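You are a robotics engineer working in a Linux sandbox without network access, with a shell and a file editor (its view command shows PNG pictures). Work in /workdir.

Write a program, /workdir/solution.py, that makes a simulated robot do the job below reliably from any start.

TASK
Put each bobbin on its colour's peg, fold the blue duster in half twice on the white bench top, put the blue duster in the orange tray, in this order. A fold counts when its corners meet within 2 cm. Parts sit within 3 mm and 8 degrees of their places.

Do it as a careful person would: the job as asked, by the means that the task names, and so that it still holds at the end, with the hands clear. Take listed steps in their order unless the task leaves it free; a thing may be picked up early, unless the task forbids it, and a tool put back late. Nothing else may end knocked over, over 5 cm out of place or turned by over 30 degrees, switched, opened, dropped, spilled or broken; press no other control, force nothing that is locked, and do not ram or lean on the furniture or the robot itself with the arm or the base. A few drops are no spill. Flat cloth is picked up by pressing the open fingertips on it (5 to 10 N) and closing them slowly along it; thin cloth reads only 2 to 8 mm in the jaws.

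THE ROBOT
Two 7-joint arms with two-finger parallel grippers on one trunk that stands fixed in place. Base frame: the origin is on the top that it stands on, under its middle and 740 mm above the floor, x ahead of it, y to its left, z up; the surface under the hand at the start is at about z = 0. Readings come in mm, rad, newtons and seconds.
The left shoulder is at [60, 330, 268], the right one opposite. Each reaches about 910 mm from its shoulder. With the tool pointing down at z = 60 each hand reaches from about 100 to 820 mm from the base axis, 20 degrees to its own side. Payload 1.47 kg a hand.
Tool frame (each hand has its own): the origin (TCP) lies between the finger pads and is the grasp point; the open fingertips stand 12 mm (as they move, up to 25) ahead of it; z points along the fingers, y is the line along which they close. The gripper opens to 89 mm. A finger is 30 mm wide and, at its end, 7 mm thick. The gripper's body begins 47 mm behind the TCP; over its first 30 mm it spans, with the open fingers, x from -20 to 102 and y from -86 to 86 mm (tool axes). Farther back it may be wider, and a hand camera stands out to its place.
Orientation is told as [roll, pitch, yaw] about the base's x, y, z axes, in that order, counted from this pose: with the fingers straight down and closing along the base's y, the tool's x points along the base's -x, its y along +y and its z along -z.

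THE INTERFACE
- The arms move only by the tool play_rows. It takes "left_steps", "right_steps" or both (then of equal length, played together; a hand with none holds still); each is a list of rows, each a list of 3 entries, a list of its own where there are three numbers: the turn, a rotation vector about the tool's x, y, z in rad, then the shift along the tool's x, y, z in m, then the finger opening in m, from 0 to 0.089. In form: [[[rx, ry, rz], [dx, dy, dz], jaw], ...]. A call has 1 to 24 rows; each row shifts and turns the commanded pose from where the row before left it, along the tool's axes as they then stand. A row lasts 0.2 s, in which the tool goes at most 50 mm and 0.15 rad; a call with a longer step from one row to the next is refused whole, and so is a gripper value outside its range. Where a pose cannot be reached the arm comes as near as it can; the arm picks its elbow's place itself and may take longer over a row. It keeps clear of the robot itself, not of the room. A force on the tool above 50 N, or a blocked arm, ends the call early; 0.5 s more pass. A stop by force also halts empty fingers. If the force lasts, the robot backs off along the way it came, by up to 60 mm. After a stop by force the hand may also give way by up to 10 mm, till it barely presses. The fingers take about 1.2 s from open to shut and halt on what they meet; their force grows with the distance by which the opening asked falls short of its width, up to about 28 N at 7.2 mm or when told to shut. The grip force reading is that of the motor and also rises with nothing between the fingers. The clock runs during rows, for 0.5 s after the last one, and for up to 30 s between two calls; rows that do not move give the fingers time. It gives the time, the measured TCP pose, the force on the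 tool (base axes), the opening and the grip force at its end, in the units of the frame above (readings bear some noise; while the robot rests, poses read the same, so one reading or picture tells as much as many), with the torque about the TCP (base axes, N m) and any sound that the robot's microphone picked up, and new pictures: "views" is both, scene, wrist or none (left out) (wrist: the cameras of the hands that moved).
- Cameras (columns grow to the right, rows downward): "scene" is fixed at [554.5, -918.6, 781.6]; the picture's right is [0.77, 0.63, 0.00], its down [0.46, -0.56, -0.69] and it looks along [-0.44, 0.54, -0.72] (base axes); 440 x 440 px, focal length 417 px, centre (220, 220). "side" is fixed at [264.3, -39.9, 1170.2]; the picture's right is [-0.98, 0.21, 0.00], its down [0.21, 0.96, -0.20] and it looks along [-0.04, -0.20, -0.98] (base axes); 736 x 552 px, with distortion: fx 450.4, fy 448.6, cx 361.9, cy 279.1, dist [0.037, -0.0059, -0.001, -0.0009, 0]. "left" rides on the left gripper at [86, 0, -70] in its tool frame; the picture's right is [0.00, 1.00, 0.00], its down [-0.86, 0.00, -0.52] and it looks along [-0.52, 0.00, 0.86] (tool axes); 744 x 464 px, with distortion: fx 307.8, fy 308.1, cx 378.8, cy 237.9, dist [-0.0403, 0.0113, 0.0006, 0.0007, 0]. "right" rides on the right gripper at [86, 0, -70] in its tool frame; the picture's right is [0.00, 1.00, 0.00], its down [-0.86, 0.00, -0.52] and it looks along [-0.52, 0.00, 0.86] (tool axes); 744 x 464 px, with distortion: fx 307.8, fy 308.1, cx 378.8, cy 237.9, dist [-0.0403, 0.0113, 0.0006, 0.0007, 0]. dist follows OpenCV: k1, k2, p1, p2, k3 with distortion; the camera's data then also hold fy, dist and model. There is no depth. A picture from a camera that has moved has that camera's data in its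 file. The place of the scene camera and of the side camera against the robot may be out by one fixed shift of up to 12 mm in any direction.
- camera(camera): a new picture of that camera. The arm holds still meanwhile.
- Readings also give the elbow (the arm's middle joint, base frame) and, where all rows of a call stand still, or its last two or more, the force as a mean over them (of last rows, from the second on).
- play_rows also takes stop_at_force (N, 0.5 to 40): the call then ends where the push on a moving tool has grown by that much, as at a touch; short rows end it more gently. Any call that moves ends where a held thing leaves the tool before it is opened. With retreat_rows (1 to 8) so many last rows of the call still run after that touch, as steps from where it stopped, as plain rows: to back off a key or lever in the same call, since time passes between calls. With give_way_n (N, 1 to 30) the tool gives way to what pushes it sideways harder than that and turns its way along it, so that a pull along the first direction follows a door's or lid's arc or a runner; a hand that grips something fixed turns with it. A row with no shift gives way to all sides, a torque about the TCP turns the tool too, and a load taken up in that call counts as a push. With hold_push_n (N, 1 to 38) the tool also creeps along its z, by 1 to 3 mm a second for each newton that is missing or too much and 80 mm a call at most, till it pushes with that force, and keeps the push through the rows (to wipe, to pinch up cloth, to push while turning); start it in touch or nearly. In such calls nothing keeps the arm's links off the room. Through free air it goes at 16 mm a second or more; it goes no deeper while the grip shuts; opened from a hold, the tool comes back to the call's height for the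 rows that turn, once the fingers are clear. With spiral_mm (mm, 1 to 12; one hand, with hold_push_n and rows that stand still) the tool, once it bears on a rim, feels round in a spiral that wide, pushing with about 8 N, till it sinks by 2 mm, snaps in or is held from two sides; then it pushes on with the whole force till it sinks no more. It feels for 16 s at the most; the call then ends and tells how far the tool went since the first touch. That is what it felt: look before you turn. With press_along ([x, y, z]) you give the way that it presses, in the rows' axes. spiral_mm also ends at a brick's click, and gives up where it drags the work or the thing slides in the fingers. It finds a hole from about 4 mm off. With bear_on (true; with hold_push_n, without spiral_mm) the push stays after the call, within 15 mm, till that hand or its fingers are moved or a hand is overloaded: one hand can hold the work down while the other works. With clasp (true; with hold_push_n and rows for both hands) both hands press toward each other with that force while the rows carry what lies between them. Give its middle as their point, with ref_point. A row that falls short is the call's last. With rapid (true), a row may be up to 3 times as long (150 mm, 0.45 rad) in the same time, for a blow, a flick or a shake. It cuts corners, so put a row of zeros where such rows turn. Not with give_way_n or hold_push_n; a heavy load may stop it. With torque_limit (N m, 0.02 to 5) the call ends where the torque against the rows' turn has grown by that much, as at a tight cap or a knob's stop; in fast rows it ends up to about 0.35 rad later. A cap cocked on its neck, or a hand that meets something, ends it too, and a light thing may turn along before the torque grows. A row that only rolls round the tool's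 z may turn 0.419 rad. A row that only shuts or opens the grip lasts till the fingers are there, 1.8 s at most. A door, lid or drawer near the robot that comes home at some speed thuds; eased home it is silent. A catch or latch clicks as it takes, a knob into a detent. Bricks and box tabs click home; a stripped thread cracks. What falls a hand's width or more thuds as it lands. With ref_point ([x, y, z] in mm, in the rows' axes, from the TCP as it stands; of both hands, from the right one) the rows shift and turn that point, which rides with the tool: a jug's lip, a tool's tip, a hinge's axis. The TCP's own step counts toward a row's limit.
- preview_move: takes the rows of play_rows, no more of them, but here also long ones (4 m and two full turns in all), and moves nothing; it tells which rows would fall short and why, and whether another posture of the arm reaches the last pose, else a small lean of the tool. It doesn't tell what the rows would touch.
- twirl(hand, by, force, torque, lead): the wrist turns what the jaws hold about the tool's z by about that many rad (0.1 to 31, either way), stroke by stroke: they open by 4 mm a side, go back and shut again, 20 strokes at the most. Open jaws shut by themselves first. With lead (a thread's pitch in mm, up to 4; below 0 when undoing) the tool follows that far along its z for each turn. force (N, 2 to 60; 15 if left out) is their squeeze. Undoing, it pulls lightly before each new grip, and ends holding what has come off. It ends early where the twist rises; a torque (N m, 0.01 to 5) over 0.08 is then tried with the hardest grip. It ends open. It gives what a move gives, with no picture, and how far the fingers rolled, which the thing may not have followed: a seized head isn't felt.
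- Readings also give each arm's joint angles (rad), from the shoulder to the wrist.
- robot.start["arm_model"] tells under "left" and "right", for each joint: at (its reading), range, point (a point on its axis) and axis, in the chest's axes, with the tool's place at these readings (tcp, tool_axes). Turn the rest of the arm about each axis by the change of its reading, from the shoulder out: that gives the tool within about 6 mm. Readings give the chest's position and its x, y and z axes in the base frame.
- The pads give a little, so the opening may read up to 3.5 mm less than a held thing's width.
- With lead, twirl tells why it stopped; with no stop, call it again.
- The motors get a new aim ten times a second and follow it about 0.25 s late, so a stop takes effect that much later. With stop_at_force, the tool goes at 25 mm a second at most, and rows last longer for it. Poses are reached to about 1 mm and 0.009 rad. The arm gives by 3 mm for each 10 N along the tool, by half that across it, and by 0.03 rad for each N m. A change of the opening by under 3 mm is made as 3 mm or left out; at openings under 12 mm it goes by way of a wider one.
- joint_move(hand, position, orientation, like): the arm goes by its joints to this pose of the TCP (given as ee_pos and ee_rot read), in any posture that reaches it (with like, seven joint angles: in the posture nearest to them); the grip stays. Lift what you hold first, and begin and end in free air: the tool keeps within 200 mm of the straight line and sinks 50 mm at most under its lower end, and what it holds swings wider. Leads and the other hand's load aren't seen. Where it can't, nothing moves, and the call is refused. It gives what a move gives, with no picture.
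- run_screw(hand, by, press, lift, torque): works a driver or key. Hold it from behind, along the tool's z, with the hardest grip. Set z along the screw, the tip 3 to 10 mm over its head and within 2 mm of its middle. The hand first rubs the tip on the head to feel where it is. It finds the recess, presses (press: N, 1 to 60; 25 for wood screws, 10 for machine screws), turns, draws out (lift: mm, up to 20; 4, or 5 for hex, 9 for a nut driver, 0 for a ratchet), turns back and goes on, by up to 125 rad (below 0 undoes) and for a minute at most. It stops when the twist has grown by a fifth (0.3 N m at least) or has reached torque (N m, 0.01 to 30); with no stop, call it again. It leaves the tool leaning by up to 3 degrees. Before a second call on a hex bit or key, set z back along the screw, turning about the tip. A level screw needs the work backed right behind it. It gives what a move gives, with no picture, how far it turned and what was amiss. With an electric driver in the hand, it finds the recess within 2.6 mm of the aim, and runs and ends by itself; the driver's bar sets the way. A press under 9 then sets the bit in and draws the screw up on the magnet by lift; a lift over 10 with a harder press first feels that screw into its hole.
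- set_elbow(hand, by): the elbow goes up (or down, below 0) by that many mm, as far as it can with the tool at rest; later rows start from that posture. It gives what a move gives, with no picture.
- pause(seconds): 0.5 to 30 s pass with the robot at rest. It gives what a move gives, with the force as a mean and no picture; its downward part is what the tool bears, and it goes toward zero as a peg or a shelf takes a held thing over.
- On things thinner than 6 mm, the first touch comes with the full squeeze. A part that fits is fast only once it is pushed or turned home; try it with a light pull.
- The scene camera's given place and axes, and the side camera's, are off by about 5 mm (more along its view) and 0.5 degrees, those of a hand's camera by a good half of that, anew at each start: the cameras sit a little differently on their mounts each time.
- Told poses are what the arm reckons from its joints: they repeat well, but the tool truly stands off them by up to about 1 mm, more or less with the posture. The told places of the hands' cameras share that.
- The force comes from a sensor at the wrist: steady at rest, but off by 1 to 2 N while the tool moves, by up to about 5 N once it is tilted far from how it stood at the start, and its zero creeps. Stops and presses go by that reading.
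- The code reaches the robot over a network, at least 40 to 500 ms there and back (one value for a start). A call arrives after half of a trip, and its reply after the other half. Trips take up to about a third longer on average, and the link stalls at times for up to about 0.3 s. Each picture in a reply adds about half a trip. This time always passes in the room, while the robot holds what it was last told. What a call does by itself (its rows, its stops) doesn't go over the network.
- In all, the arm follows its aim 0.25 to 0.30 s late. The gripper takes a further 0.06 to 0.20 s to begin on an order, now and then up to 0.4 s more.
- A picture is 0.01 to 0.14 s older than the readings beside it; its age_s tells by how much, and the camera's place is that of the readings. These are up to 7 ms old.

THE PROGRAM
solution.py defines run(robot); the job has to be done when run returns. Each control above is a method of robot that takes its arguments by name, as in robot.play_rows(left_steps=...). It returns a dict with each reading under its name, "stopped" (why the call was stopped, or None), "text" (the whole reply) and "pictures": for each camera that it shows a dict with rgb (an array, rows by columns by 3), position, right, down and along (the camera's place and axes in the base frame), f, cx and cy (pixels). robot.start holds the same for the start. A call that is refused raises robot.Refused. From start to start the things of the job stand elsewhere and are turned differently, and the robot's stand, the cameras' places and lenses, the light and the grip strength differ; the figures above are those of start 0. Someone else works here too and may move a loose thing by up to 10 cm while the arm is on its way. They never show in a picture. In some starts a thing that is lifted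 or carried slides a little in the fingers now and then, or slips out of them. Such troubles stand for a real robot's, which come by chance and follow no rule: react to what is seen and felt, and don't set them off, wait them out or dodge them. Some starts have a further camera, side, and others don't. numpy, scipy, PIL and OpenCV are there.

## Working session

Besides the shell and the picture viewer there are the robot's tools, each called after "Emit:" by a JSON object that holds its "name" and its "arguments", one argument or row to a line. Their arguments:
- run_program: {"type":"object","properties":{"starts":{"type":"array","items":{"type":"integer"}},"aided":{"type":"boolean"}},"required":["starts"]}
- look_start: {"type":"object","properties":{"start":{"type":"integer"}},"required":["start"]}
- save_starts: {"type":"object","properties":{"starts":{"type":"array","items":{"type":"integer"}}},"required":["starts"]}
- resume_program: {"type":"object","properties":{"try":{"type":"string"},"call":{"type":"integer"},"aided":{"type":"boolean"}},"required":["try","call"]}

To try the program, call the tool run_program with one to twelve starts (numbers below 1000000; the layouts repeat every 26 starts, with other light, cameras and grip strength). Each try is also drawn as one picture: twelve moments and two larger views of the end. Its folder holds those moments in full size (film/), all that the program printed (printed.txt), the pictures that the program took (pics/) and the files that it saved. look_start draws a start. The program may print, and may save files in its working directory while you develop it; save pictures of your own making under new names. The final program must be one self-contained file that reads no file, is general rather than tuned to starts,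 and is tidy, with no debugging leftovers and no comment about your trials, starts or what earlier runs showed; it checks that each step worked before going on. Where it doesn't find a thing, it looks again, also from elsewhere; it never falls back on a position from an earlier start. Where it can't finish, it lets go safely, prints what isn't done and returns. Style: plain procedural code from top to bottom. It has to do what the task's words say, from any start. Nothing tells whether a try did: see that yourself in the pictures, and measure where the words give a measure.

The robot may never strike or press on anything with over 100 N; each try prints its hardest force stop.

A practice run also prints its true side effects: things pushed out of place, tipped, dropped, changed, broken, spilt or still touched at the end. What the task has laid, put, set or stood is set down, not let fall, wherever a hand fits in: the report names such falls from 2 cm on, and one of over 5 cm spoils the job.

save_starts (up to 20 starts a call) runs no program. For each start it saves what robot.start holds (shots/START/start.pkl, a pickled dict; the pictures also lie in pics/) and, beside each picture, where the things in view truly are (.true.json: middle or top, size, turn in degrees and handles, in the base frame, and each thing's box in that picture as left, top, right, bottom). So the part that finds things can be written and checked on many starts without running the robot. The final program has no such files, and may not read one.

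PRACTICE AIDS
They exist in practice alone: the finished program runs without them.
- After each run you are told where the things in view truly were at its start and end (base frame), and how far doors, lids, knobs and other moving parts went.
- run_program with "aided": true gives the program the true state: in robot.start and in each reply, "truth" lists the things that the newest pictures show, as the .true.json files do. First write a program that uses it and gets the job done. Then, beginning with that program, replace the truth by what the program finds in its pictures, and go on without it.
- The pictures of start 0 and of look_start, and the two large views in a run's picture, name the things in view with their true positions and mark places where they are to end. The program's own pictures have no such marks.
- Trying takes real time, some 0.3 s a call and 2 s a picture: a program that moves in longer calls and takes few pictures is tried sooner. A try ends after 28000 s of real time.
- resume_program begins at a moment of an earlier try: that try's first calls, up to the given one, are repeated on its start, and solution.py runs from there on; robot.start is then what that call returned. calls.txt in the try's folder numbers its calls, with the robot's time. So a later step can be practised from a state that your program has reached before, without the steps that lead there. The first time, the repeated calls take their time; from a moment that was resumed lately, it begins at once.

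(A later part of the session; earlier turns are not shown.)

Emit:
{"name": "run_program", "arguments": {
  "starts": [62,66,55,54,59,60,61,63,64,65,69,70],
  "aided": true
}}

```text
start 62: the program ran to its end; ended at 1200 s after 817 calls; force stops 0; side effects: none; picture: runs/042_start62/film.png
truly, at the start (base frame, mm): bobbin holder middle [99.0, -523.0, 24.0], turned 143.0 degrees; red wire bobbin middle [211.0, -331.0, 23.0], turned -127.0 degrees; white wire bobbin middle [402.0, -315.0, 23.0], turned -165.0 degrees; green wire bobbin middle [321.0, -304.0, 23.0], turned 60.0 degrees; blue wire bobbin middle [301.0, -411.0, 23.0], turned -99.0 degrees; black wire bobbin middle [431.0, -456.0, 23.0], turned -1.0 degrees; yellow wire bobbin middle [343.0, -569.0, 23.0], turned -167.0 degrees; blue duster middle [338.0, -68.0, 20.0], its own corners [[311.0, -86.0, 1.0], [261.0, 19.0, 3.0], [400.0, -87.0, 1.0], [354.0, -229.0, 1.0]], 23% lying open; white bench top top [160.0, -110.0, 0.0], turned 90.0 degrees; cloth tray top [310.0, 275.0, 4.0], turned 90.0 degrees; orange tray middle [310.0, 275.0, 14.0], turned 90.0 degrees
truly, at the end (base frame, mm): bobbin holder middle [97.0, -523.0, 24.0], turned 143.0 degrees; red wire bobbin middle [172.0, -537.0, 33.0], turned 171.0 degrees; white wire bobbin middle [117.0, -496.0, 33.0], turned 121.0 degrees; green wire bobbin middle [63.0, -455.0, 33.0], turned -50.0 degrees; blue wire bobbin middle [131.0, -591.0, 33.0], turned -155.0 degrees; black wire bobbin middle [77.0, -550.0, 33.0], turned -68.0 degrees; yellow wire bobbin middle [22.0, -510.0, 33.0], turned 132.0 degrees; blue duster middle [308.0, 270.0, 9.0], its own corners [[402.0, 191.0, 5.0], [403.0, 183.0, 17.0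], [402.0, 180.0, 7.0], [404.0, 186.0, 6.0]], 25% lying open; white bench top top [160.0, -110.0, 0.0], turned 90.0 degrees; cloth tray top [310.0, 275.0, 4.0], turned 90.0 degrees; orange tray middle [310.0, 275.0, 14.0], turned 90.0 degrees
Done: the bobbins are on their pegs, and the duster lies in the tray, folded twice.

start 66: the program ran to its end; ended at 1137 s after 656 calls; force stops 0; side effects: none; picture: runs/042_start66/film.png
truly, at the start (base frame, mm): bobbin holder middle [185.0, -574.0, 24.0], turned -92.0 degrees; red wire bobbin middle [357.0, -519.0, 23.0], turned 92.0 degrees; white wire bobbin middle [304.0, -596.0, 23.0], turned -72.0 degrees; green wire bobbin middle [285.0, -744.0, 23.0], turned -40.0 degrees; blue wire bobbin middle [378.0, -658.0, 23.0], turned -31.0 degrees; black wire bobbin middle [454.0, -329.0, 23.0], turned 165.0 degrees; yellow wire bobbin middle [348.0, -381.0, 23.0], turned 54.0 degrees; blue duster middle [322.0, -200.0, 23.0], its own corners [[298.0, -220.0, 1.0], [249.0, -110.0, 2.0], [377.0, -234.0, 10.0], [281.0, -305.0, 12.0]], 20% lying open; white bench top top [160.0, -210.0, 0.0], turned 90.0 degrees; cloth tray top [310.0, 175.0, 4.0], turned 90.0 degrees; orange tray middle [310.0, 175.0, 14.0], turned 90.0 degrees
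truly, at the end (base frame, mm): bobbin holder middle [186.0, -572.0, 24.0], turned -90.0 degrees; red wire bobbin middle [152.0, -504.0, 33.0], turned 63.0 degrees; white wire bobbin middle [152.0, -572.0, 33.0], turned -93.0 degrees; green wire bobbin middle [152.0, -640.0, 33.0], turned -53.0 degrees; blue wire bobbin middle [219.0, -504.0, 33.0], turned -32.0 degrees; black wire bobbin middle [219.0, -572.0, 33.0], turned 109.0 degrees; yellow wire bobbin middle [220.0, -640.0, 33.0], turned 0.0 degrees; blue duster middle [264.0, -222.0, 9.0], its own corners [[180.0, -345.0, 8.0], [294.0, -18.0, 1.0], [268.0, -24.0, 1.0], [213.0, -341.0, 16.0]], 33% lying open; white bench top top [160.0, -210.0, 0.0], turned 90.0 degrees; cloth tray top [310.0, 175.0, 4.0], turned 90.0 degrees

start 55: the program ran to its end; ended at 1022 s after 562 calls; force stops 0; side effects: none; picture: runs/042_start55/film.png
truly, at the start (base frame, mm): bobbin holder middle [25.0, -517.0, 24.0], turned 52.0 degrees; red wire bobbin middle [247.0, -567.0, 23.0], turned 81.0 degrees; white wire bobbin middle [378.0, -569.0, 23.0], turned 68.0 degrees; green wire bobbin middle [387.0, -497.0, 23.0], turned -112.0 degrees; blue wire bobbin middle [331.0, -741.0, 23.0], turned 96.0 degrees; black wire bobbin middle [280.0, -463.0, 23.0], turned -143.0 degrees; yellow wire bobbin middle [339.0, -669.0, 23.0], turned -1.0 degrees; blue duster middle [302.0, -249.0, 20.0], its own corners [[279.0, -280.0, 1.0], [196.0, -205.0, 1.0], [386.0, -241.0, 1.0], [389.0, -383.0, 1.0]], 25% lying open; white bench top top [110.0, -260.0, 0.0], turned 90.0 degrees; cloth tray top [260.0, 125.0, 4.0], turned 90.0 degrees; orange tray middle [260.0, 125.0, 14.0], turned 90.0 degrees
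truly, at the end (base frame, mm): bobbin holder middle [25.0, -517.0, 24.0], turned 52.0 degrees; red wire bobbin middle [9.0, -592.0, 33.0], turned 32.0 degrees; white wire bobbin middle [52.0, -538.0, 33.0], turned 13.0 degrees; green wire bobbin middle [94.0, -484.0, 33.0], turned -133.0 degrees; blue wire bobbin middle [-43.0, -549.0, 33.0], turned 54.0 degrees; black wire bobbin middle [-1.0, -496.0, 33.0], turned 120.0 degrees; yellow wire bobbin middle [41.0, -442.0, 33.0], turned -35.0 degrees; blue duster middle [335.0, -149.0, 4.0], its own corners [[419.0, -243.0, 3.0], [443.0, -230.0, 9.0], [438.0, -234.0, 1.0], [416.0, -245.0, 3.0]], 26% lying open; white bench top top [110.0, -260.0, 0.0], turned 90.0 degrees; cloth tray top [260.0, 125.0, 4.0], turned 90.0 degrees; orange tray middle [260.0, 125.0, 14.0], turned 90.0 degrees

start 54: the program ran to its end; ended at 941 s after 506 calls; force stops 0; side effects: none; picture: runs/042_start54/film.png
truly, at the start (base frame, mm): bobbin holder middle [42.0, -574.0, 24.0], turned 119.0 degrees; red wire bobbin middle [240.0, -597.0, 23.0], turned -92.0 degrees; white wire bobbin middle [372.0, -545.0, 23.0], turned 60.0 degrees; green wire bobbin middle [269.0, -446.0, 23.0], turned -163.0 degrees; blue wire bobbin middle [381.0, -632.0, 23.0], turned 16.0 degrees; black wire bobbin middle [321.0, -782.0, 23.0], turned 26.0 degrees; yellow wire bobbin middle [404.0, -472.0, 23.0], turned -164.0 degrees; blue duster middle [264.0, -238.0, 22.0], its own corners [[248.0, -260.0, 1.0], [156.0, -190.0, 1.0], [355.0, -242.0, 6.0], [337.0, -380.0, 1.0]], 21% lying open; white bench top top [110.0, -260.0, 0.0], turned 90.0 degrees; cloth tray top [260.0, 125.0, 4.0], turned 90.0 degrees; orange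 tray middle [260.0, 125.0, 14.0], turned 90.0 degrees
truly, at the end (base frame, mm): bobbin holder middle [40.0, -572.0, 24.0], turned 119.0 degrees; red wire bobbin middle [103.0, -615.0, 33.0], turned -118.0 degrees; white wire bobbin middle [70.0, -556.0, 33.0], turned 37.0 degrees; green wire bobbin middle [37.0, -497.0, 33.0], turned 127.0 degrees; blue wire bobbin middle [44.0, -648.0, 33.0], turned -34.0 degrees; black wire bobbin middle [11.0, -588.0, 33.0], turned -15.0 degrees; yellow wire bobbin middle [-22.0, -529.0, 33.0], turned 107.0 degrees; blue duster middle [255.0, -268.0, 4.0], its own corners [[224.0, -421.0, 17.0], [429.0, -457.0, 1.0], [414.0, -74.0, 1.0], [177.0, -89.0, 13.0]], 70% lying open; white bench top top [110.0, -260.0, 0.0], turned 90.0 degrees; cloth tray top [260.0, 125.0, 4.0], turned 90.0 degrees
Done: the bobbins are on their pegs, and the duster lies in the tray, folded twice.

start 59: the program ran to its end; ended at 949 s after 590 calls; force stops 0; side effects: none; picture: runs/042_start59/film.png
truly, at the start (base frame, mm): bobbin holder middle [89.0, -621.0, 24.0], turned -140.0 degrees; red wire bobbin middle [269.0, -486.0, 23.0], turned 5.0 degrees; white wire bobbin middle [331.0, -596.0, 23.0], turned -25.0 degrees; green wire bobbin middle [393.0, -530.0, 23.0], turned 11.0 degrees; blue wire bobbin middle [320.0, -742.0, 23.0], turned -18.0 degrees; black wire bobbin middle [412.0, -442.0, 23.0], turned 98.0 degrees; yellow wire bobbin middle [397.0, -740.0, 23.0], turned -12.0 degrees; blue duster middle [237.0, -260.0, 22.0], its own corners [[225.0, -280.0, 1.0], [135.0, -226.0, 2.0], [280.0, -255.0, 16.0], [265.0, -369.0, 9.0]], 19% lying open; white bench top top [110.0, -260.0, 0.0],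 turned 90.0 degrees; cloth tray top [260.0, 125.0, 4.0], turned 90.0 degrees; orange tray middle [260.0, 125.0, 14.0], turned 90.0 degrees
truly, at the end (base frame, mm): bobbin holder middle [89.0, -621.0, 24.0], turned -140.0 degrees; red wire bobbin middle [118.0, -551.0, 33.0], turned -34.0 degrees; white wire bobbin middle [66.0, -595.0, 33.0], turned -70.0 degrees; green wire bobbin middle [15.0, -639.0, 33.0], turned -56.0 degrees; blue wire bobbin middle [162.0, -603.0, 33.0], turned -45.0 degrees; black wire bobbin middle [110.0, -647.0, 33.0], turned 34.0 degrees; yellow wire bobbin middle [59.0, -691.0, 33.0], turned -40.0 degrees; blue duster middle [271.0, -298.0, 5.0], its own corners [[195.0, -82.0, 15.0], [171.0, -427.0, 9.0], [364.0, -473.0, 1.0], [469.0, -168.0, 13.0]], 73% lying open; white bench top top [110.0, -260.0, 0.0], turned 90.0 degrees; cloth tray top [260.0, 125.0, 4.0], turned 90.0 degrees

start 60: the program ran to its end; ended at 1314 s after 749 calls; force stops 0; side effects: none; picture: runs/042_start60/film.png
truly, at the start (base frame, mm): bobbin holder middle [70.0, -502.0, 24.0], turned 153.0 degrees; red wire bobbin middle [388.0, -779.0, 23.0], turned 156.0 degrees; white wire bobbin middle [316.0, -511.0, 23.0], turned 166.0 degrees; green wire bobbin middle [376.0, -682.0, 23.0], turned -179.0 degrees; blue wire bobbin middle [410.0, -429.0, 23.0], turned 35.0 degrees; black wire bobbin middle [271.0, -728.0, 23.0], turned 102.0 degrees; yellow wire bobbin middle [303.0, -629.0, 23.0], turned -130.0 degrees; blue duster middle [299.0, -272.0, 22.0], its own corners [[279.0, -302.0, 1.0], [199.0, -220.0, 1.0], [342.0, -274.0, 33.0], [374.0, -397.0, 1.0]], 21% lying open; white bench top top [110.0, -260.0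, 0.0], turned 90.0 degrees; cloth tray top [260.0, 125.0, 4.0], turned 90.0 degrees; orange tray middle [260.0, 125.0, 14.0], turned 90.0 degrees
truly, at the end (base frame, mm): bobbin holder middle [71.0, -502.0, 24.0], turned 153.0 degrees; red wire bobbin middle [147.0, -503.0, 33.0], turned 147.0 degrees; white wire bobbin middle [87.0, -472.0, 33.0], turned 121.0 degrees; green wire bobbin middle [26.0, -441.0, 33.0], turned 122.0 degrees; blue wire bobbin middle [115.0, -564.0, 33.0], turned -25.0 degrees; black wire bobbin middle [55.0, -533.0, 33.0], turned 73.0 degrees; yellow wire bobbin middle [-6.0, -501.0, 33.0], turned -177.0 degrees; blue duster middle [274.0, 122.0, 8.0], its own corners [[372.0, 51.0, 5.0], [365.0, 21.0, 9.0], [365.0, 21.0, 6.0], [375.0, 48.0, 10.0]], 27% lying open; white bench top top [110.0, -260.0, 0.0], turned 90.0 degrees; cloth tray top [260.0, 125.0, 4.0], turned 90.0 degrees
Done: the bobbins are on their pegs, and the duster lies in the tray, folded twice.

start 61: the program ran to its end; ended at 892 s after 529 calls; force stops 0; side effects: none; picture: runs/042_start61/film.png
truly, at the start (base frame, mm): bobbin holder middle [64.0, -642.0, 24.0], turned 82.0 degrees; red wire bobbin middle [318.0, -804.0, 23.0], turned 108.0 degrees; white wire bobbin middle [279.0, -614.0, 23.0], turned 81.0 degrees; green wire bobbin middle [196.0, -484.0, 23.0], turned -12.0 degrees; blue wire bobbin middle [445.0, -698.0, 23.0], turned -126.0 degrees; black wire bobbin middle [209.0, -621.0, 23.0], turned 84.0 degrees; yellow wire bobbin middle [353.0, -479.0, 23.0], turned 96.0 degrees; blue duster middle [237.0, -256.0, 19.0], its own corners [[209.0, -275.0, 1.0], [154.0, -181.0, 1.0], [303.0, -281.0, 1.0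], [219.0, -400.0, 1.0]], 25% lying open; white bench top top [110.0, -260.0, 0.0], turned 90.0 degrees; cloth tray top [260.0, 125.0, 4.0], turned 90.0 degrees; orange tray middle [260.0, 125.0, 14.0], turned 90.0 degrees
truly, at the end (base frame, mm): bobbin holder middle [65.0, -642.0, 24.0], turned 82.0 degrees; red wire bobbin middle [88.0, -715.0, 33.0], turned 84.0 degrees; white wire bobbin middle [98.0, -647.0, 33.0], turned 50.0 degrees; green wire bobbin middle [108.0, -580.0, 33.0], turned -43.0 degrees; blue wire bobbin middle [21.0, -705.0, 33.0], turned -178.0 degrees; black wire bobbin middle [31.0, -638.0, 33.0], turned 22.0 degrees; yellow wire bobbin middle [40.0, -570.0, 33.0], turned 28.0 degrees; blue duster middle [311.0, -256.0, 5.0], its own corners [[317.0, -449.0, 13.0], [435.0, -444.0, 3.0], [417.0, -51.0, 1.0], [297.0, -88.0, 11.0]], 47% lying open; white bench top top [110.0, -260.0, 0.0], turned 90.0 degrees; cloth tray top [260.0, 125.0, 4.0], turned 90.0 degrees

start 63: the program ran to its end; ended at 941 s after 538 calls; force stops 0; side effects: none; picture: runs/042_start63/film.png
truly, at the start (base frame, mm): bobbin holder middle [225.0, -561.0, 24.0], turned -120.0 degrees; red wire bobbin middle [206.0, -213.0, 23.0], turned -19.0 degrees; white wire bobbin middle [433.0, -327.0, 23.0], turned -70.0 degrees; green wire bobbin middle [466.0, -480.0, 23.0], turned -24.0 degrees; blue wire bobbin middle [292.0, -388.0, 23.0], turned 125.0 degrees; black wire bobbin middle [329.0, -310.0, 23.0], turned 125.0 degrees; yellow wire bobbin middle [452.0, -582.0, 23.0], turned 40.0 degrees; blue duster middle [326.0, -79.0, 21.0], its own corners [[310.0, -102.0, 1.0], [213.0, -52.0, 8.0], [370.0, -63.0, 1.0], [417.0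, -200.0, 17.0]], 24% lying open; white bench top top [160.0, -110.0, 0.0], turned 90.0 degrees; cloth tray top [310.0, 275.0, 4.0], turned 90.0 degrees; orange tray middle [310.0, 275.0, 14.0], turned 90.0 degrees
truly, at the end (base frame, mm): bobbin holder middle [224.0, -561.0, 24.0], turned -120.0 degrees; red wire bobbin middle [229.0, -486.0, 33.0], turned -100.0 degrees; white wire bobbin middle [195.0, -545.0, 33.0], turned -129.0 degrees; green wire bobbin middle [160.0, -603.0, 33.0], turned -80.0 degrees; blue wire bobbin middle [288.0, -519.0, 33.0], turned 120.0 degrees; black wire bobbin middle [253.0, -579.0, 33.0], turned 70.0 degrees; yellow wire bobbin middle [219.0, -637.0, 33.0], turned 10.0 degrees; blue duster middle [382.0, -199.0, 4.0], its own corners [[464.0, -4.0, 4.0], [461.0, 0.0, 4.0], [483.0, -387.0, 2.0], [480.0, -386.0, 8.0]], 49% lying open; white bench top top [160.0, -110.0, 0.0], turned 90.0 degrees; cloth tray top [310.0, 275.0, 4.0], turned 90.0 degrees; orange tray middle [310.0, 275.0, 14.0], turned 90.0 degrees

start 64: the program ran to its end; ended at 305 s after 236 calls; force stops 0; side effects: none; picture: runs/042_start64/film.png
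truly, at the start (base frame, mm): bobbin holder middle [18.0, -554.0, 24.0], turned 76.0 degrees; red wire bobbin middle [165.0, -562.0, 23.0], turned 95.0 degrees; white wire bobbin middle [358.0, -445.0, 23.0], turned -105.0 degrees; green wire bobbin middle [354.0, -632.0, 23.0], turned 133.0 degrees; blue wire bobbin middle [166.0, -732.0, 23.0], turned 10.0 degrees; black wire bobbin middle [249.0, -407.0, 23.0], turned 155.0 degrees; yellow wire bobbin middle [367.0, -723.0, 23.0], turned -65.0 degrees; blue duster middle [321.0, -204.0, 22.0], its own corners [[309.0, -240.0, 1.0], [205.0, -161.0, 2.0], [388.0, -187.0, 1.0], [437.0, -312.0, 2.0]], 22% lying open; white bench top top [110.0, -260.0, 0.0], turned 90.0 degrees; cloth tray top [260.0, 125.0, 4.0], turned 90.0 degrees; orange tray middle [260.0, 125.0, 14.0], turned 90.0 degrees
truly, at the end (base frame, mm): bobbin holder middle [18.0, -554.0, 24.0], turned 76.0 degrees; red wire bobbin middle [33.0, -622.0, 63.0], turned 87.0 degrees; white wire bobbin middle [51.0, -563.0, 33.0], turned -176.0 degrees; green wire bobbin middle [67.0, -497.0, 33.0], turned 92.0 degrees; blue wire bobbin middle [-32.0, -612.0, 33.0], turned -24.0 degrees; black wire bobbin middle [-16.0, -546.0, 33.0], turned 65.0 degrees; yellow wire bobbin middle [1.0, -480.0, 33.0], turned -123.0 degrees; blue duster middle [321.0, -204.0, 22.0], its own corners [[309.0, -240.0, 1.0], [205.0, -161.0, 2.0], [388.0, -187.0, 1.0], [437.0, -312.0, 2.0]], 22% lying open; white bench top top [110.0, -260.0, 0.0], turned 90.0 degrees; cloth tray top [260.0, 125.0, 4.0], turned 90.0 degrees
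Stopped, as these bobbins are not on their pegs: red. Not done: the red bobbin on its peg, the duster folded twice and in the tray

start 65: the program ran to its end; ended at 816 s after 486 calls; force stops 0; side effects: none; picture: runs/042_start65/film.png
truly, at the start (base frame, mm): bobbin holder middle [93.0, -564.0, 24.0], turned 70.0 degrees; red wire bobbin middle [482.0, -591.0, 23.0], turned -25.0 degrees; white wire bobbin middle [253.0, -508.0, 23.0], turned 116.0 degrees; green wire bobbin middle [369.0, -569.0, 23.0], turned 22.0 degrees; blue wire bobbin middle [482.0, -434.0, 23.0], turned 170.0 degrees; black wire bobbin middle [262.0, -649.0, 23.0], turned -6.0 degrees; yellow wire bobbin middle [226.0, -396.0, 23.0], turned 150.0 degrees; blue duster middle [277.0, -180.0, 22.0], its own corners [[239.0, -203.0, 1.0], [188.0, -95.0, 4.0], [334.0, -181.0, 1.0], [278.0, -333.0, 1.0]], 23% lying open; white bench top top [160.0, -210.0, 0.0], turned 90.0 degrees; cloth tray top [310.0, 175.0, 4.0], turned 90.0 degrees; orange tray middle [310.0, 175.0, 14.0], turned 90.0 degrees
truly, at the end (base frame, mm): bobbin holder middle [91.0, -562.0, 24.0], turned 70.0 degrees; red wire bobbin middle [100.0, -637.0, 33.0], turned -75.0 degrees; white wire bobbin middle [123.0, -572.0, 33.0], turned 83.0 degrees; green wire bobbin middle [146.0, -509.0, 33.0], turned -5.0 degrees; blue wire bobbin middle [36.0, -615.0, 33.0], turned 89.0 degrees; black wire bobbin middle [59.0, -550.0, 33.0], turned -38.0 degrees; yellow wire bobbin middle [82.0, -486.0, 33.0], turned 90.0 degrees; blue duster middle [298.0, -224.0, 3.0], its own corners [[470.0, -420.0, 1.0], [457.0, -40.0, 9.0], [248.0, -29.0, 2.0], [244.0, -368.0, 2.0]], 73% lying open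; white bench top top [160.0, -210.0, 0.0], turned 90.0 degrees; cloth tray top [310.0, 175.0, 4.0], turned 90.0 degrees

start 69: the program ran to its end; ended at 1237 s after 841 calls; force stops 0; side effects: none; picture: runs/042_start69/film.png
truly, at the start (base frame, mm): bobbin holder middle [167.0, -542.0, 24.0], turned 75.0 degrees; red wire bobbin middle [317.0, -590.0, 23.0], turned 86.0 degrees; white wire bobbin middle [398.0, -742.0, 23.0], turned 107.0 degrees; green wire bobbin middle [357.0, -512.0, 23.0], turned 164.0 degrees; blue wire bobbin middle [434.0, -622.0, 23.0], turned -110.0 degrees; black wire bobbin middle [437.0, -508.0, 23.0], turned -92.0 degrees; yellow wire bobbin middle [447.0, -398.0, 23.0], turned 25.0 degrees; blue duster middle [325.0, -198.0, 20.0], its own corners [[295.0, -214.0, 1.0], [251.0, -109.0, 1.0], [366.0, -202.0, 1.0], [287.0, -307.0, 5.0]], 25% lying open; white bench top top [160.0, -210.0, 0.0], turned 90.0 degrees; cloth tray top [310.0, 175.0, 4.0], turned 90.0 degrees; orange tray middle [310.0, 175.0, 14.0], turned 90.0 degrees
truly, at the end (base frame, mm): bobbin holder middle [167.0, -542.0, 24.0], turned 75.0 degrees; red wire bobbin middle [182.0, -616.0, 33.0], turned 65.0 degrees; white wire bobbin middle [201.0, -552.0, 33.0], turned 100.0 degrees; green wire bobbin middle [218.0, -486.0, 33.0], turned 151.0 degrees; blue wire bobbin middle [117.0, -599.0, 33.0], turned -150.0 degrees; black wire bobbin middle [135.0, -533.0, 33.0], turned -136.0 degrees; yellow wire bobbin middle [153.0, -468.0, 33.0], turned -21.0 degrees; blue duster middle [334.0, 159.0, 10.0], its own corners [[438.0, 110.0, 15.0], [433.0, 105.0, 8.0], [432.0, 107.0, 5.0], [431.0, 95.0, 11.0]], 24% lying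 open; white bench top top [160.0, -210.0, 0.0], turned 90.0 degrees; cloth tray top [310.0, 175.0, 4.0], turned 90.0 degrees
Done: the bobbins are on their pegs, and the duster lies in the tray, folded twice.

start 70: the program ran to its end; ended at 1261 s after 834 calls; force stops 0; side effects: none; picture: runs/042_start70/film.png
truly, at the start (base frame, mm): bobbin holder middle [112.0, -576.0, 24.0], turned 95.0 degrees; red wire bobbin middle [399.0, -450.0, 23.0], turned 13.0 degrees; white wire bobbin middle [475.0, -443.0, 23.0], turned 31.0 degrees; green wire bobbin middle [200.0, -371.0, 23.0], turned -3.0 degrees; blue wire bobbin middle [310.0, -388.0, 23.0], turned 110.0 degrees; black wire bobbin middle [258.0, -312.0, 23.0], turned -180.0 degrees; yellow wire bobbin middle [271.0, -593.0, 23.0], turned 87.0 degrees; blue duster middle [298.0, -154.0, 22.0], its own corners [[285.0, -187.0, 1.0], [196.0, -113.0, 1.0], [356.0, -160.0, 5.0], [346.0, -292.0, 1.0]], 22% lying open; white bench top top [160.0, -210.0, 0.0], turned 90.0 degrees; cloth tray top [310.0, 175.0, 4.0], turned 90.0 degrees; orange tray middle [310.0, 175.0, 14.0], turned 90.0 degrees
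truly, at the end (base frame, mm): bobbin holder middle [112.0, -576.0, 24.0], turned 95.0 degrees; red wire bobbin middle [152.0, -641.0, 33.0], turned -41.0 degrees; white wire bobbin middle [146.0, -573.0, 33.0], turned -25.0 degrees; green wire bobbin middle [139.0, -506.0, 33.0], turned -7.0 degrees; blue wire bobbin middle [85.0, -648.0, 33.0], turned 38.0 degrees; black wire bobbin middle [78.0, -580.0, 33.0], turned 89.0 degrees; yellow wire bobbin middle [72.0, -512.0, 33.0], turned 55.0 degrees; blue duster middle [309.0, 174.0, 10.0], its own corners [[399.0, 89.0, 5.0], [396.0, 87.0, 25.0], [399.0, 81.0, 9.0], [400.0, 86.0, 7.0]], 24% lying open; white bench top top [160.0, -210.0, 0.0], turned 90.0 degrees; cloth tray top [310.0, 175.0, 4.0], turned 90.0 degrees
Done: the bobbins are on their pegs, and the duster lies in the tray, folded twice.
```

```bash
cd /workdir; python3 dev/l5.py 042 | cut -c1-220; grep -h "VERDICT\|END" runs/042*/log.txt | cut -c1-200; ls runs | tail -14
```

```text
== 042_start54
225s c137 0.21 F0 r3:32J H l1:2 T488 r0:3 T349 S
376s c213 0.78 F0 e(0,1) e(-2,-2) scoop[l2:24 r3:23] e(8,3) placed(8,10|389) left(1,1|390)
461s c258 0.52 F1 e(-0) e(2) scoop[r1:24] e(3) l1:167 e(2,4) placed(5,10|10) left(4,24|28)
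550s c311 0.23 F2 e(2,6) e(3,7) e(2,5) scoop[l3:150 r0:7] in tray(19,6|31) left(4,35|42)
653s c370 0.26 F2
663s c378 0.26 r3:211 H r2:12 H r1:37 H l3:34 T465 r0:16 T281 S
941s c506 0.70 F0
== 042_start55
314s c213 0.25 F0 r3:16 H l1:20J T468 r2:43 T305 S
483s c290 0.76 F0 r3:75 H r1:78 H r2:3 H l0:31 T487 r1:15 T350 S
733s c412 0.72 F0 e(7,3) e(0,4) scoop[l3:16 r2:6] e(1,11) e(2,12) placed(133,123|395) left(137,121|406)
832s c461 0.49 F0 e(2,11) e(1,7) scoop[l0:26 r1:26] e(5,5) e(5,5) placed(10,8|384) left(1,3|387)
925s c510 0.50 F1 e(-0) e(1) scoop[r3:20] e(1) l3:172 e(1,4) placed(6,3|9) left(5,7|37)
1022s c562 0.26 F0
== 042_start59
186s c142 0.19 F0 r3:24 H r1:15J H l3:6 T489 r0:15 T345 S
375s c241 0.83 F0 e(1,15) e(1,14) e(-3,10) scoop[l2:8 r1:10] e(7,6) placed(136,151|402) left(134,150|402)
464s c293 0.50 F0 e(4,6) e(7,3) scoop[l3:16J r0:22] e(2,14) placed(129,145|411) left(120,143|407)
539s c337 0.51 F0 e(1,13) e(2,12) scoop[l2:17J r1:10] e(-0,2) e(2,5) placed(112,124|410) left(108,124|412)
624s c386 0.47 F0 r1:42 H r2:14 H l0:6 T489 r1:6 T322 S
829s c485 0.73 F0
853s c506 0.73 F0
878s c527 0.73 F0
902s c548 0.73 F0
925s c569 0.73 F0
949s c590 0.73 F0
== 042_start60
234s c149 0.21 F0 r3:16 H l1:17 T469 r0:0 T350 S
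392s c225 0.74 F0 e(1,0) e(-0,-1) scoop[l2:23 r3:27] e(1,1) placed(7,12|389) left(2,2|391)
481s c271 0.51 F1 e(2) e(6) scoop[r1:25] e(1) l1:165 e(2,2) placed(1,3|10) left(1,3|26)
572s c323 0.26 F2 e(3,3) e(3,1) scoop[l0:162 r0:21] in tray(3,2|26) left(4,0|31)
666s c374 0.27 F2
676s c382 0.27
704s c400 0.27 F0
726s c413 0.27 F0
752s c427 0.27 F0
777s c441 0.27 F0
803s c455 0.27 F0
828s c469 0.27 F0
852s c483 0.27 F0
875s c497 0.27 F0
899s c511 0.27 F0
925s c525 0.27 F0
947s c539 0.27 F0
971s c553 0.27 F0
992s c567 0.27 F0
1018s c581 0.27 F0
1041s c595 0.27 F0
1066s c609 0.27 F0
1092s c623 0.27 F0
1116s c637 0.27 F0
1142s c651 0.27 F0
1166s c665 0.27 F0
1190s c679 0.27 F0
1215s c693 0.27 F0
1241s c707 0.27 F0
1265s c721 0.27 F0
1290s c735 0.27 F0
1314s c749 0.27 F0
== 042_start61
177s c136 0.25 F0 r3:2 H r1:16 H l3:17 T485 r0:4 T332 S
371s c235 0.48 F0 r1:2 H l3:13 T488 r2:5 T345 S
511s c312 0.81 F0 e(5,20) e(1,-2) scoop[l0:23 r1:16] e(11,3) placed(10,35|385) left(4,37|386)
587s c357 0.45 F0 r1:21 H l3:4 T486 r0:10 T324 S
731s c433 0.76 F0 e(1,2) e(1,-0) scoop[l2:24 r1:23] e(8,10) placed(133,136|410) left(122,133|404)
808s c477 0.50 F0 e(5,9) e(3,9) e(6,7) scoop[l3:4 r0:25] e(2,3) placed(134,130|415) left(118,126|410)
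892s c529 0.47 F0
== 042_start62
197s c142 0.23 F0 r3:25J H l1:33 T485 r0:1 T297 S
332s c217 0.74 F0 e(0,-0) e(-3,-2) scoop[l2:25 r3:24] e(-0,3) placed(9,13|389) left(5,2|392)
410s c263 0.51 F1 e(1) e(1) scoop[r1:26] e(2) l1:172 e(3,4) placed(6,8|11) left(5,6|17)
494s c317 0.25 F2 e(1,3) e(0,0) scoop[l0:161 r0:22] in tray(4,1|11) left(5,3|11)
575s c368 0.25 F2
582s c376 0.25
619s c403 0.25 F0
636s c416 0.25 F0
655s c430 0.25 F0
676s c444 0.25 F0
695s c458 0.25 F0
714s c472 0.25 F0
734s c486 0.25 F0
754s c500 0.25 F0
775s c514 0.25 F0
793s c528 0.25 F0
813s c542 0.25 F0
831s c556 0.25 F0
848s c570 0.25 F0
869s c584 0.25 F0
891s c598 0.25 F0
911s c612 0.25 F0
931s c626 0.25 F0
950s c640 0.25 F0
968s c654 0.25 F0
984s c668 0.25 F0
1004s c682 0.25 F0
1026s c696 0.25 F0
1047s c710 0.25 F0
1066s c724 0.25 F0
1085s c738 0.25 F0
1105s c752 0.25 F0
1126s c766 0.25 F0
1146s c780 0.25 F0
1163s c794 0.25 F0
1186s c808 0.25 F0 CRASH
== 042_start63
198s c144 0.24 F0 r3:17 H r1:7 H l3:34 T464 r2:0 T333 S
393s c241 0.72 F0 e(2,16) e(-2,9) scoop[l0:26 r1:24] e(11,3) placed(4,15|381) left(2,9|387)
480s c287 0.51 F1 e(1) e(2) scoop[r3:22] e(2) l3:176 e(1,5) placed(6,9|11) left(8,3|61)
572s c340 0.25 F0 r3:131J H r1:8J H l0:4 T489 r3:11 T352 S
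755s c437 0.71 F0 e(13,13) e(8,3) scoop[l1:18 r2:7] e(1,11) e(1,10) placed(134,116|397) left(129,116|397)
850s c487 0.47 F0 e(1,12) e(1,9) scoop[l0:26 r3:20] e(5,7) e(5,5) placed(11,13|386) left(5,3|388)
940s c538 0.49 F0
== 042_start64

== 042_start65
183s c140 0.23 F0 r3:10J H r1:53 H l3:11 T466 r0:4 T352 S
366s c240 0.75 F0 e(0,1) e(-0,1) scoop[l2:26 r1:24] e(8,3) placed(8,6|386) left(4,1|391)
445s c286 0.51 F0 r1:167 H r2:37 H r0:16 H l2:5 T486 r1:10 T351 S
675s c409 0.31 F0 r0:11 H l2:4 T447 r3:10 T320 S
816s c486 0.73 F0
== 042_start66
202s c138 0.20 F0 r3:23 H r1:19 H l3:13 T486 r2:1 T341 S
385s c237 0.77 F0 e(3,13) e(-4,1) scoop[l0:24 r1:27] e(9,4) placed(8,20|381) left(59,60|390)
463s c284 0.51 F1 e(5) e(7) scoop[r3:23]
508s c310 0.51 F1 e(7) e(5) e(6) scoop[r3:23]
559s c343 0.51 F1 e(7) e(4) e(4) scoop[r3:23]
610s c376 0.51 F1 r1:108 H r0:18 H l2:3 T489 r1:33 T350 S
796s c475 0.74 F0 e(4,6) e(6,2) scoop[l3:23 r0:23] e(3,4) placed(10,12|381) left(7,8|383)
880s c521 0.51 F0 r0:168 H r3:2 H r1:61 H r3:50 H l2:15 T322
1137s c656 0.33 F0
== 042_start69
178s c144 0.25 F0 r3:29J H r1:1 H l3:9 T489 r2:5 T338 S
352s c243 0.78 F0 e(1,6) e(2,5) e(-0,8) scoop[l0:25 r1:23] e(10,5) placed(7,9|381) left(4,2|387)
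439s c297 0.52 F1 e(0) e(2) scoop[r3:21] e(1) l3:174 e(2,8) placed(9,1|9) left(10,2|20)
521s c350 0.24 F2 e(4,12) e(4,9) scoop[l2:157 r2:13] in tray(15,4|19) left(17,2|17)
603s c401 0.24 F2
612s c409 0.24
638s c427 0.24 F0
658s c440 0.24 F0
679s c454 0.24 F0
699s c468 0.24 F0
720s c482 0.24 F0
741s c496 0.24 F0
758s c510 0.24 F0
780s c524 0.24 F0
800s c538 0.24 F0
820s c552 0.24 F0
842s c566 0.24 F0
861s c580 0.24 F0
881s c594 0.24 F0
902s c608 0.24 F0
923s c622 0.24 F0
944s c636 0.24 F0
964s c650 0.24 F0
986s c664 0.24 F0
1007s c678 0.24 F0
1027s c692 0.24 F0
1048s c706 0.24 F0
1070s c720 0.24 F0
1087s c734 0.24 F0
1106s c748 0.24 F0
1127s c762 0.24 F0
1147s c776 0.24 F0
1168s c790 0.24 F0
1187s c804 0.24 F0
1206s c818 0.24 F0
1224s c832 0.24 F0 CRASH
== 042_start70
233s c159 0.22 F0 r3:9 H l1:1 T488 r0:0 T344 S
374s c235 0.76 F0 e(1,0) e(2,1) e(-2,-0) scoop[l2:26 r3:27] e(9,4) placed(6,12|384) left(5,3|391)
463s c290 0.51 F1 e(2) e(1) scoop[r1:22] e(3) l1:177J e(2,1) placed(5,6|14) left(4,4|10)
545s c343 0.25 F2 e(3,1) e(2,-0) scoop[l0:161 r0:20] in tray(2,2|8) left(4,5|8)
623s c394 0.24 F2
630s c402 0.24
656s c420 0.24 F0
674s c433 0.24 F0
695s c447 0.24 F0
712s c461 0.24 F0
732s c475 0.24 F0
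753s c489 0.24 F0
774s c503 0.24 F0
792s c517 0.24 F0
814s c531 0.24 F0
834s c545 0.24 F0
852s c559 0.24 F0
874s c573 0.24 F0
897s c587 0.24 F0
916s c601 0.24 F0
939s c615 0.24 F0
960s c629 0.24 F0
982s c643 0.24 F0
1000s c657 0.24 F0
1020s c671 0.24 F0
1042s c685 0.24 F0
1064s c699 0.24 F0
1082s c713 0.24 F0
1104s c727 0.24 F0
1123s c741 0.24 F0
1143s c755 0.24 F0
1162s c769 0.24 F0
1183s c783 0.24 F0
1205s c797 0.24 F0
1228s c811 0.24 F0
1246s c825 0.24 F0 CRASH
[461|926|c258] VERDICT 1 True pic 71 bench (390, 390)
[550|1182|c311] VERDICT 2 True pic 85 bench (25, 29)
[653|1486|c370] VERDICT 2 True pic 104 tray (42, 45)
[657|1491|c373] END (42, 45)
[925|2069|c510] VERDICT 1 True pic 134 bench (387, 387)
[1022|2429|c562] VERDICT 2 False pic 148 bench (31, 31)
[481|1022|c271] VERDICT 1 True pic 74 bench (391, 391)
[572|1295|c323] VERDICT 2 True pic 88 bench (21, 22)
[666|1587|c374] VERDICT 2 True pic 104 tray (31, 31)
[670|1591|c377] END (31, 31)
[587|1499|c357] VERDICT 1 False pic 94 bench (386, 386)
[410|886|c263] VERDICT 1 True pic 71 bench (392, 393)
[494|1102|c317] VERDICT 2 True pic 85 bench (16, 22)
[575|1339|c368] VERDICT 2 True pic 101 tray (11, 14)
[577|1343|c371] END (11, 14)
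[480|1049|c287] VERDICT 1 True pic 78 bench (387, 387)
[572|1299|c340] VERDICT 2 False pic 92 bench (63, 63)
[940|2364|c538] VERDICT 1 False pic 149 bench (388, 388)
[305|430|c236] END (277, 277)
[445|1010|c286] VERDICT 1 False pic 75 bench (391, 391)
[463|1010|c284] VERDICT 1 True pic 76 bench (390, 390)
[508|1098|c310] VERDICT 1 True pic 82 bench (392, 392)
[559|1209|c343] VERDICT 1 True pic 90 bench (392, 392)
[610|1334|c376] VERDICT 1 True pic 98 bench (392, 392)
[880|2078|c521] VERDICT 1 False pic 135 bench (383, 383)
[439|1004|c297] VERDICT 1 True pic 81 bench (387, 387)
[521|1236|c350] VERDICT 2 True pic 95 bench (25, 25)
[603|1513|c401] VERDICT 2 True pic 111 tray (17, 17)
[606|1517|c404] END (17, 17)
[463|971|c290] VERDICT 1 True pic 78 bench (391, 391)
[545|1193|c343] VERDICT 2 True pic 92 bench (9, 21)
[623|1426|c394] VERDICT 2 True pic 108 tray (8, 20)
[625|1430|c397] END (8, 20)
041_start71
041_start93
042_start54
042_start55
042_start59
042_start60
042_start61
042_start62
042_start63
042_start64
042_start65
042_start66
042_start69
042_start70
```

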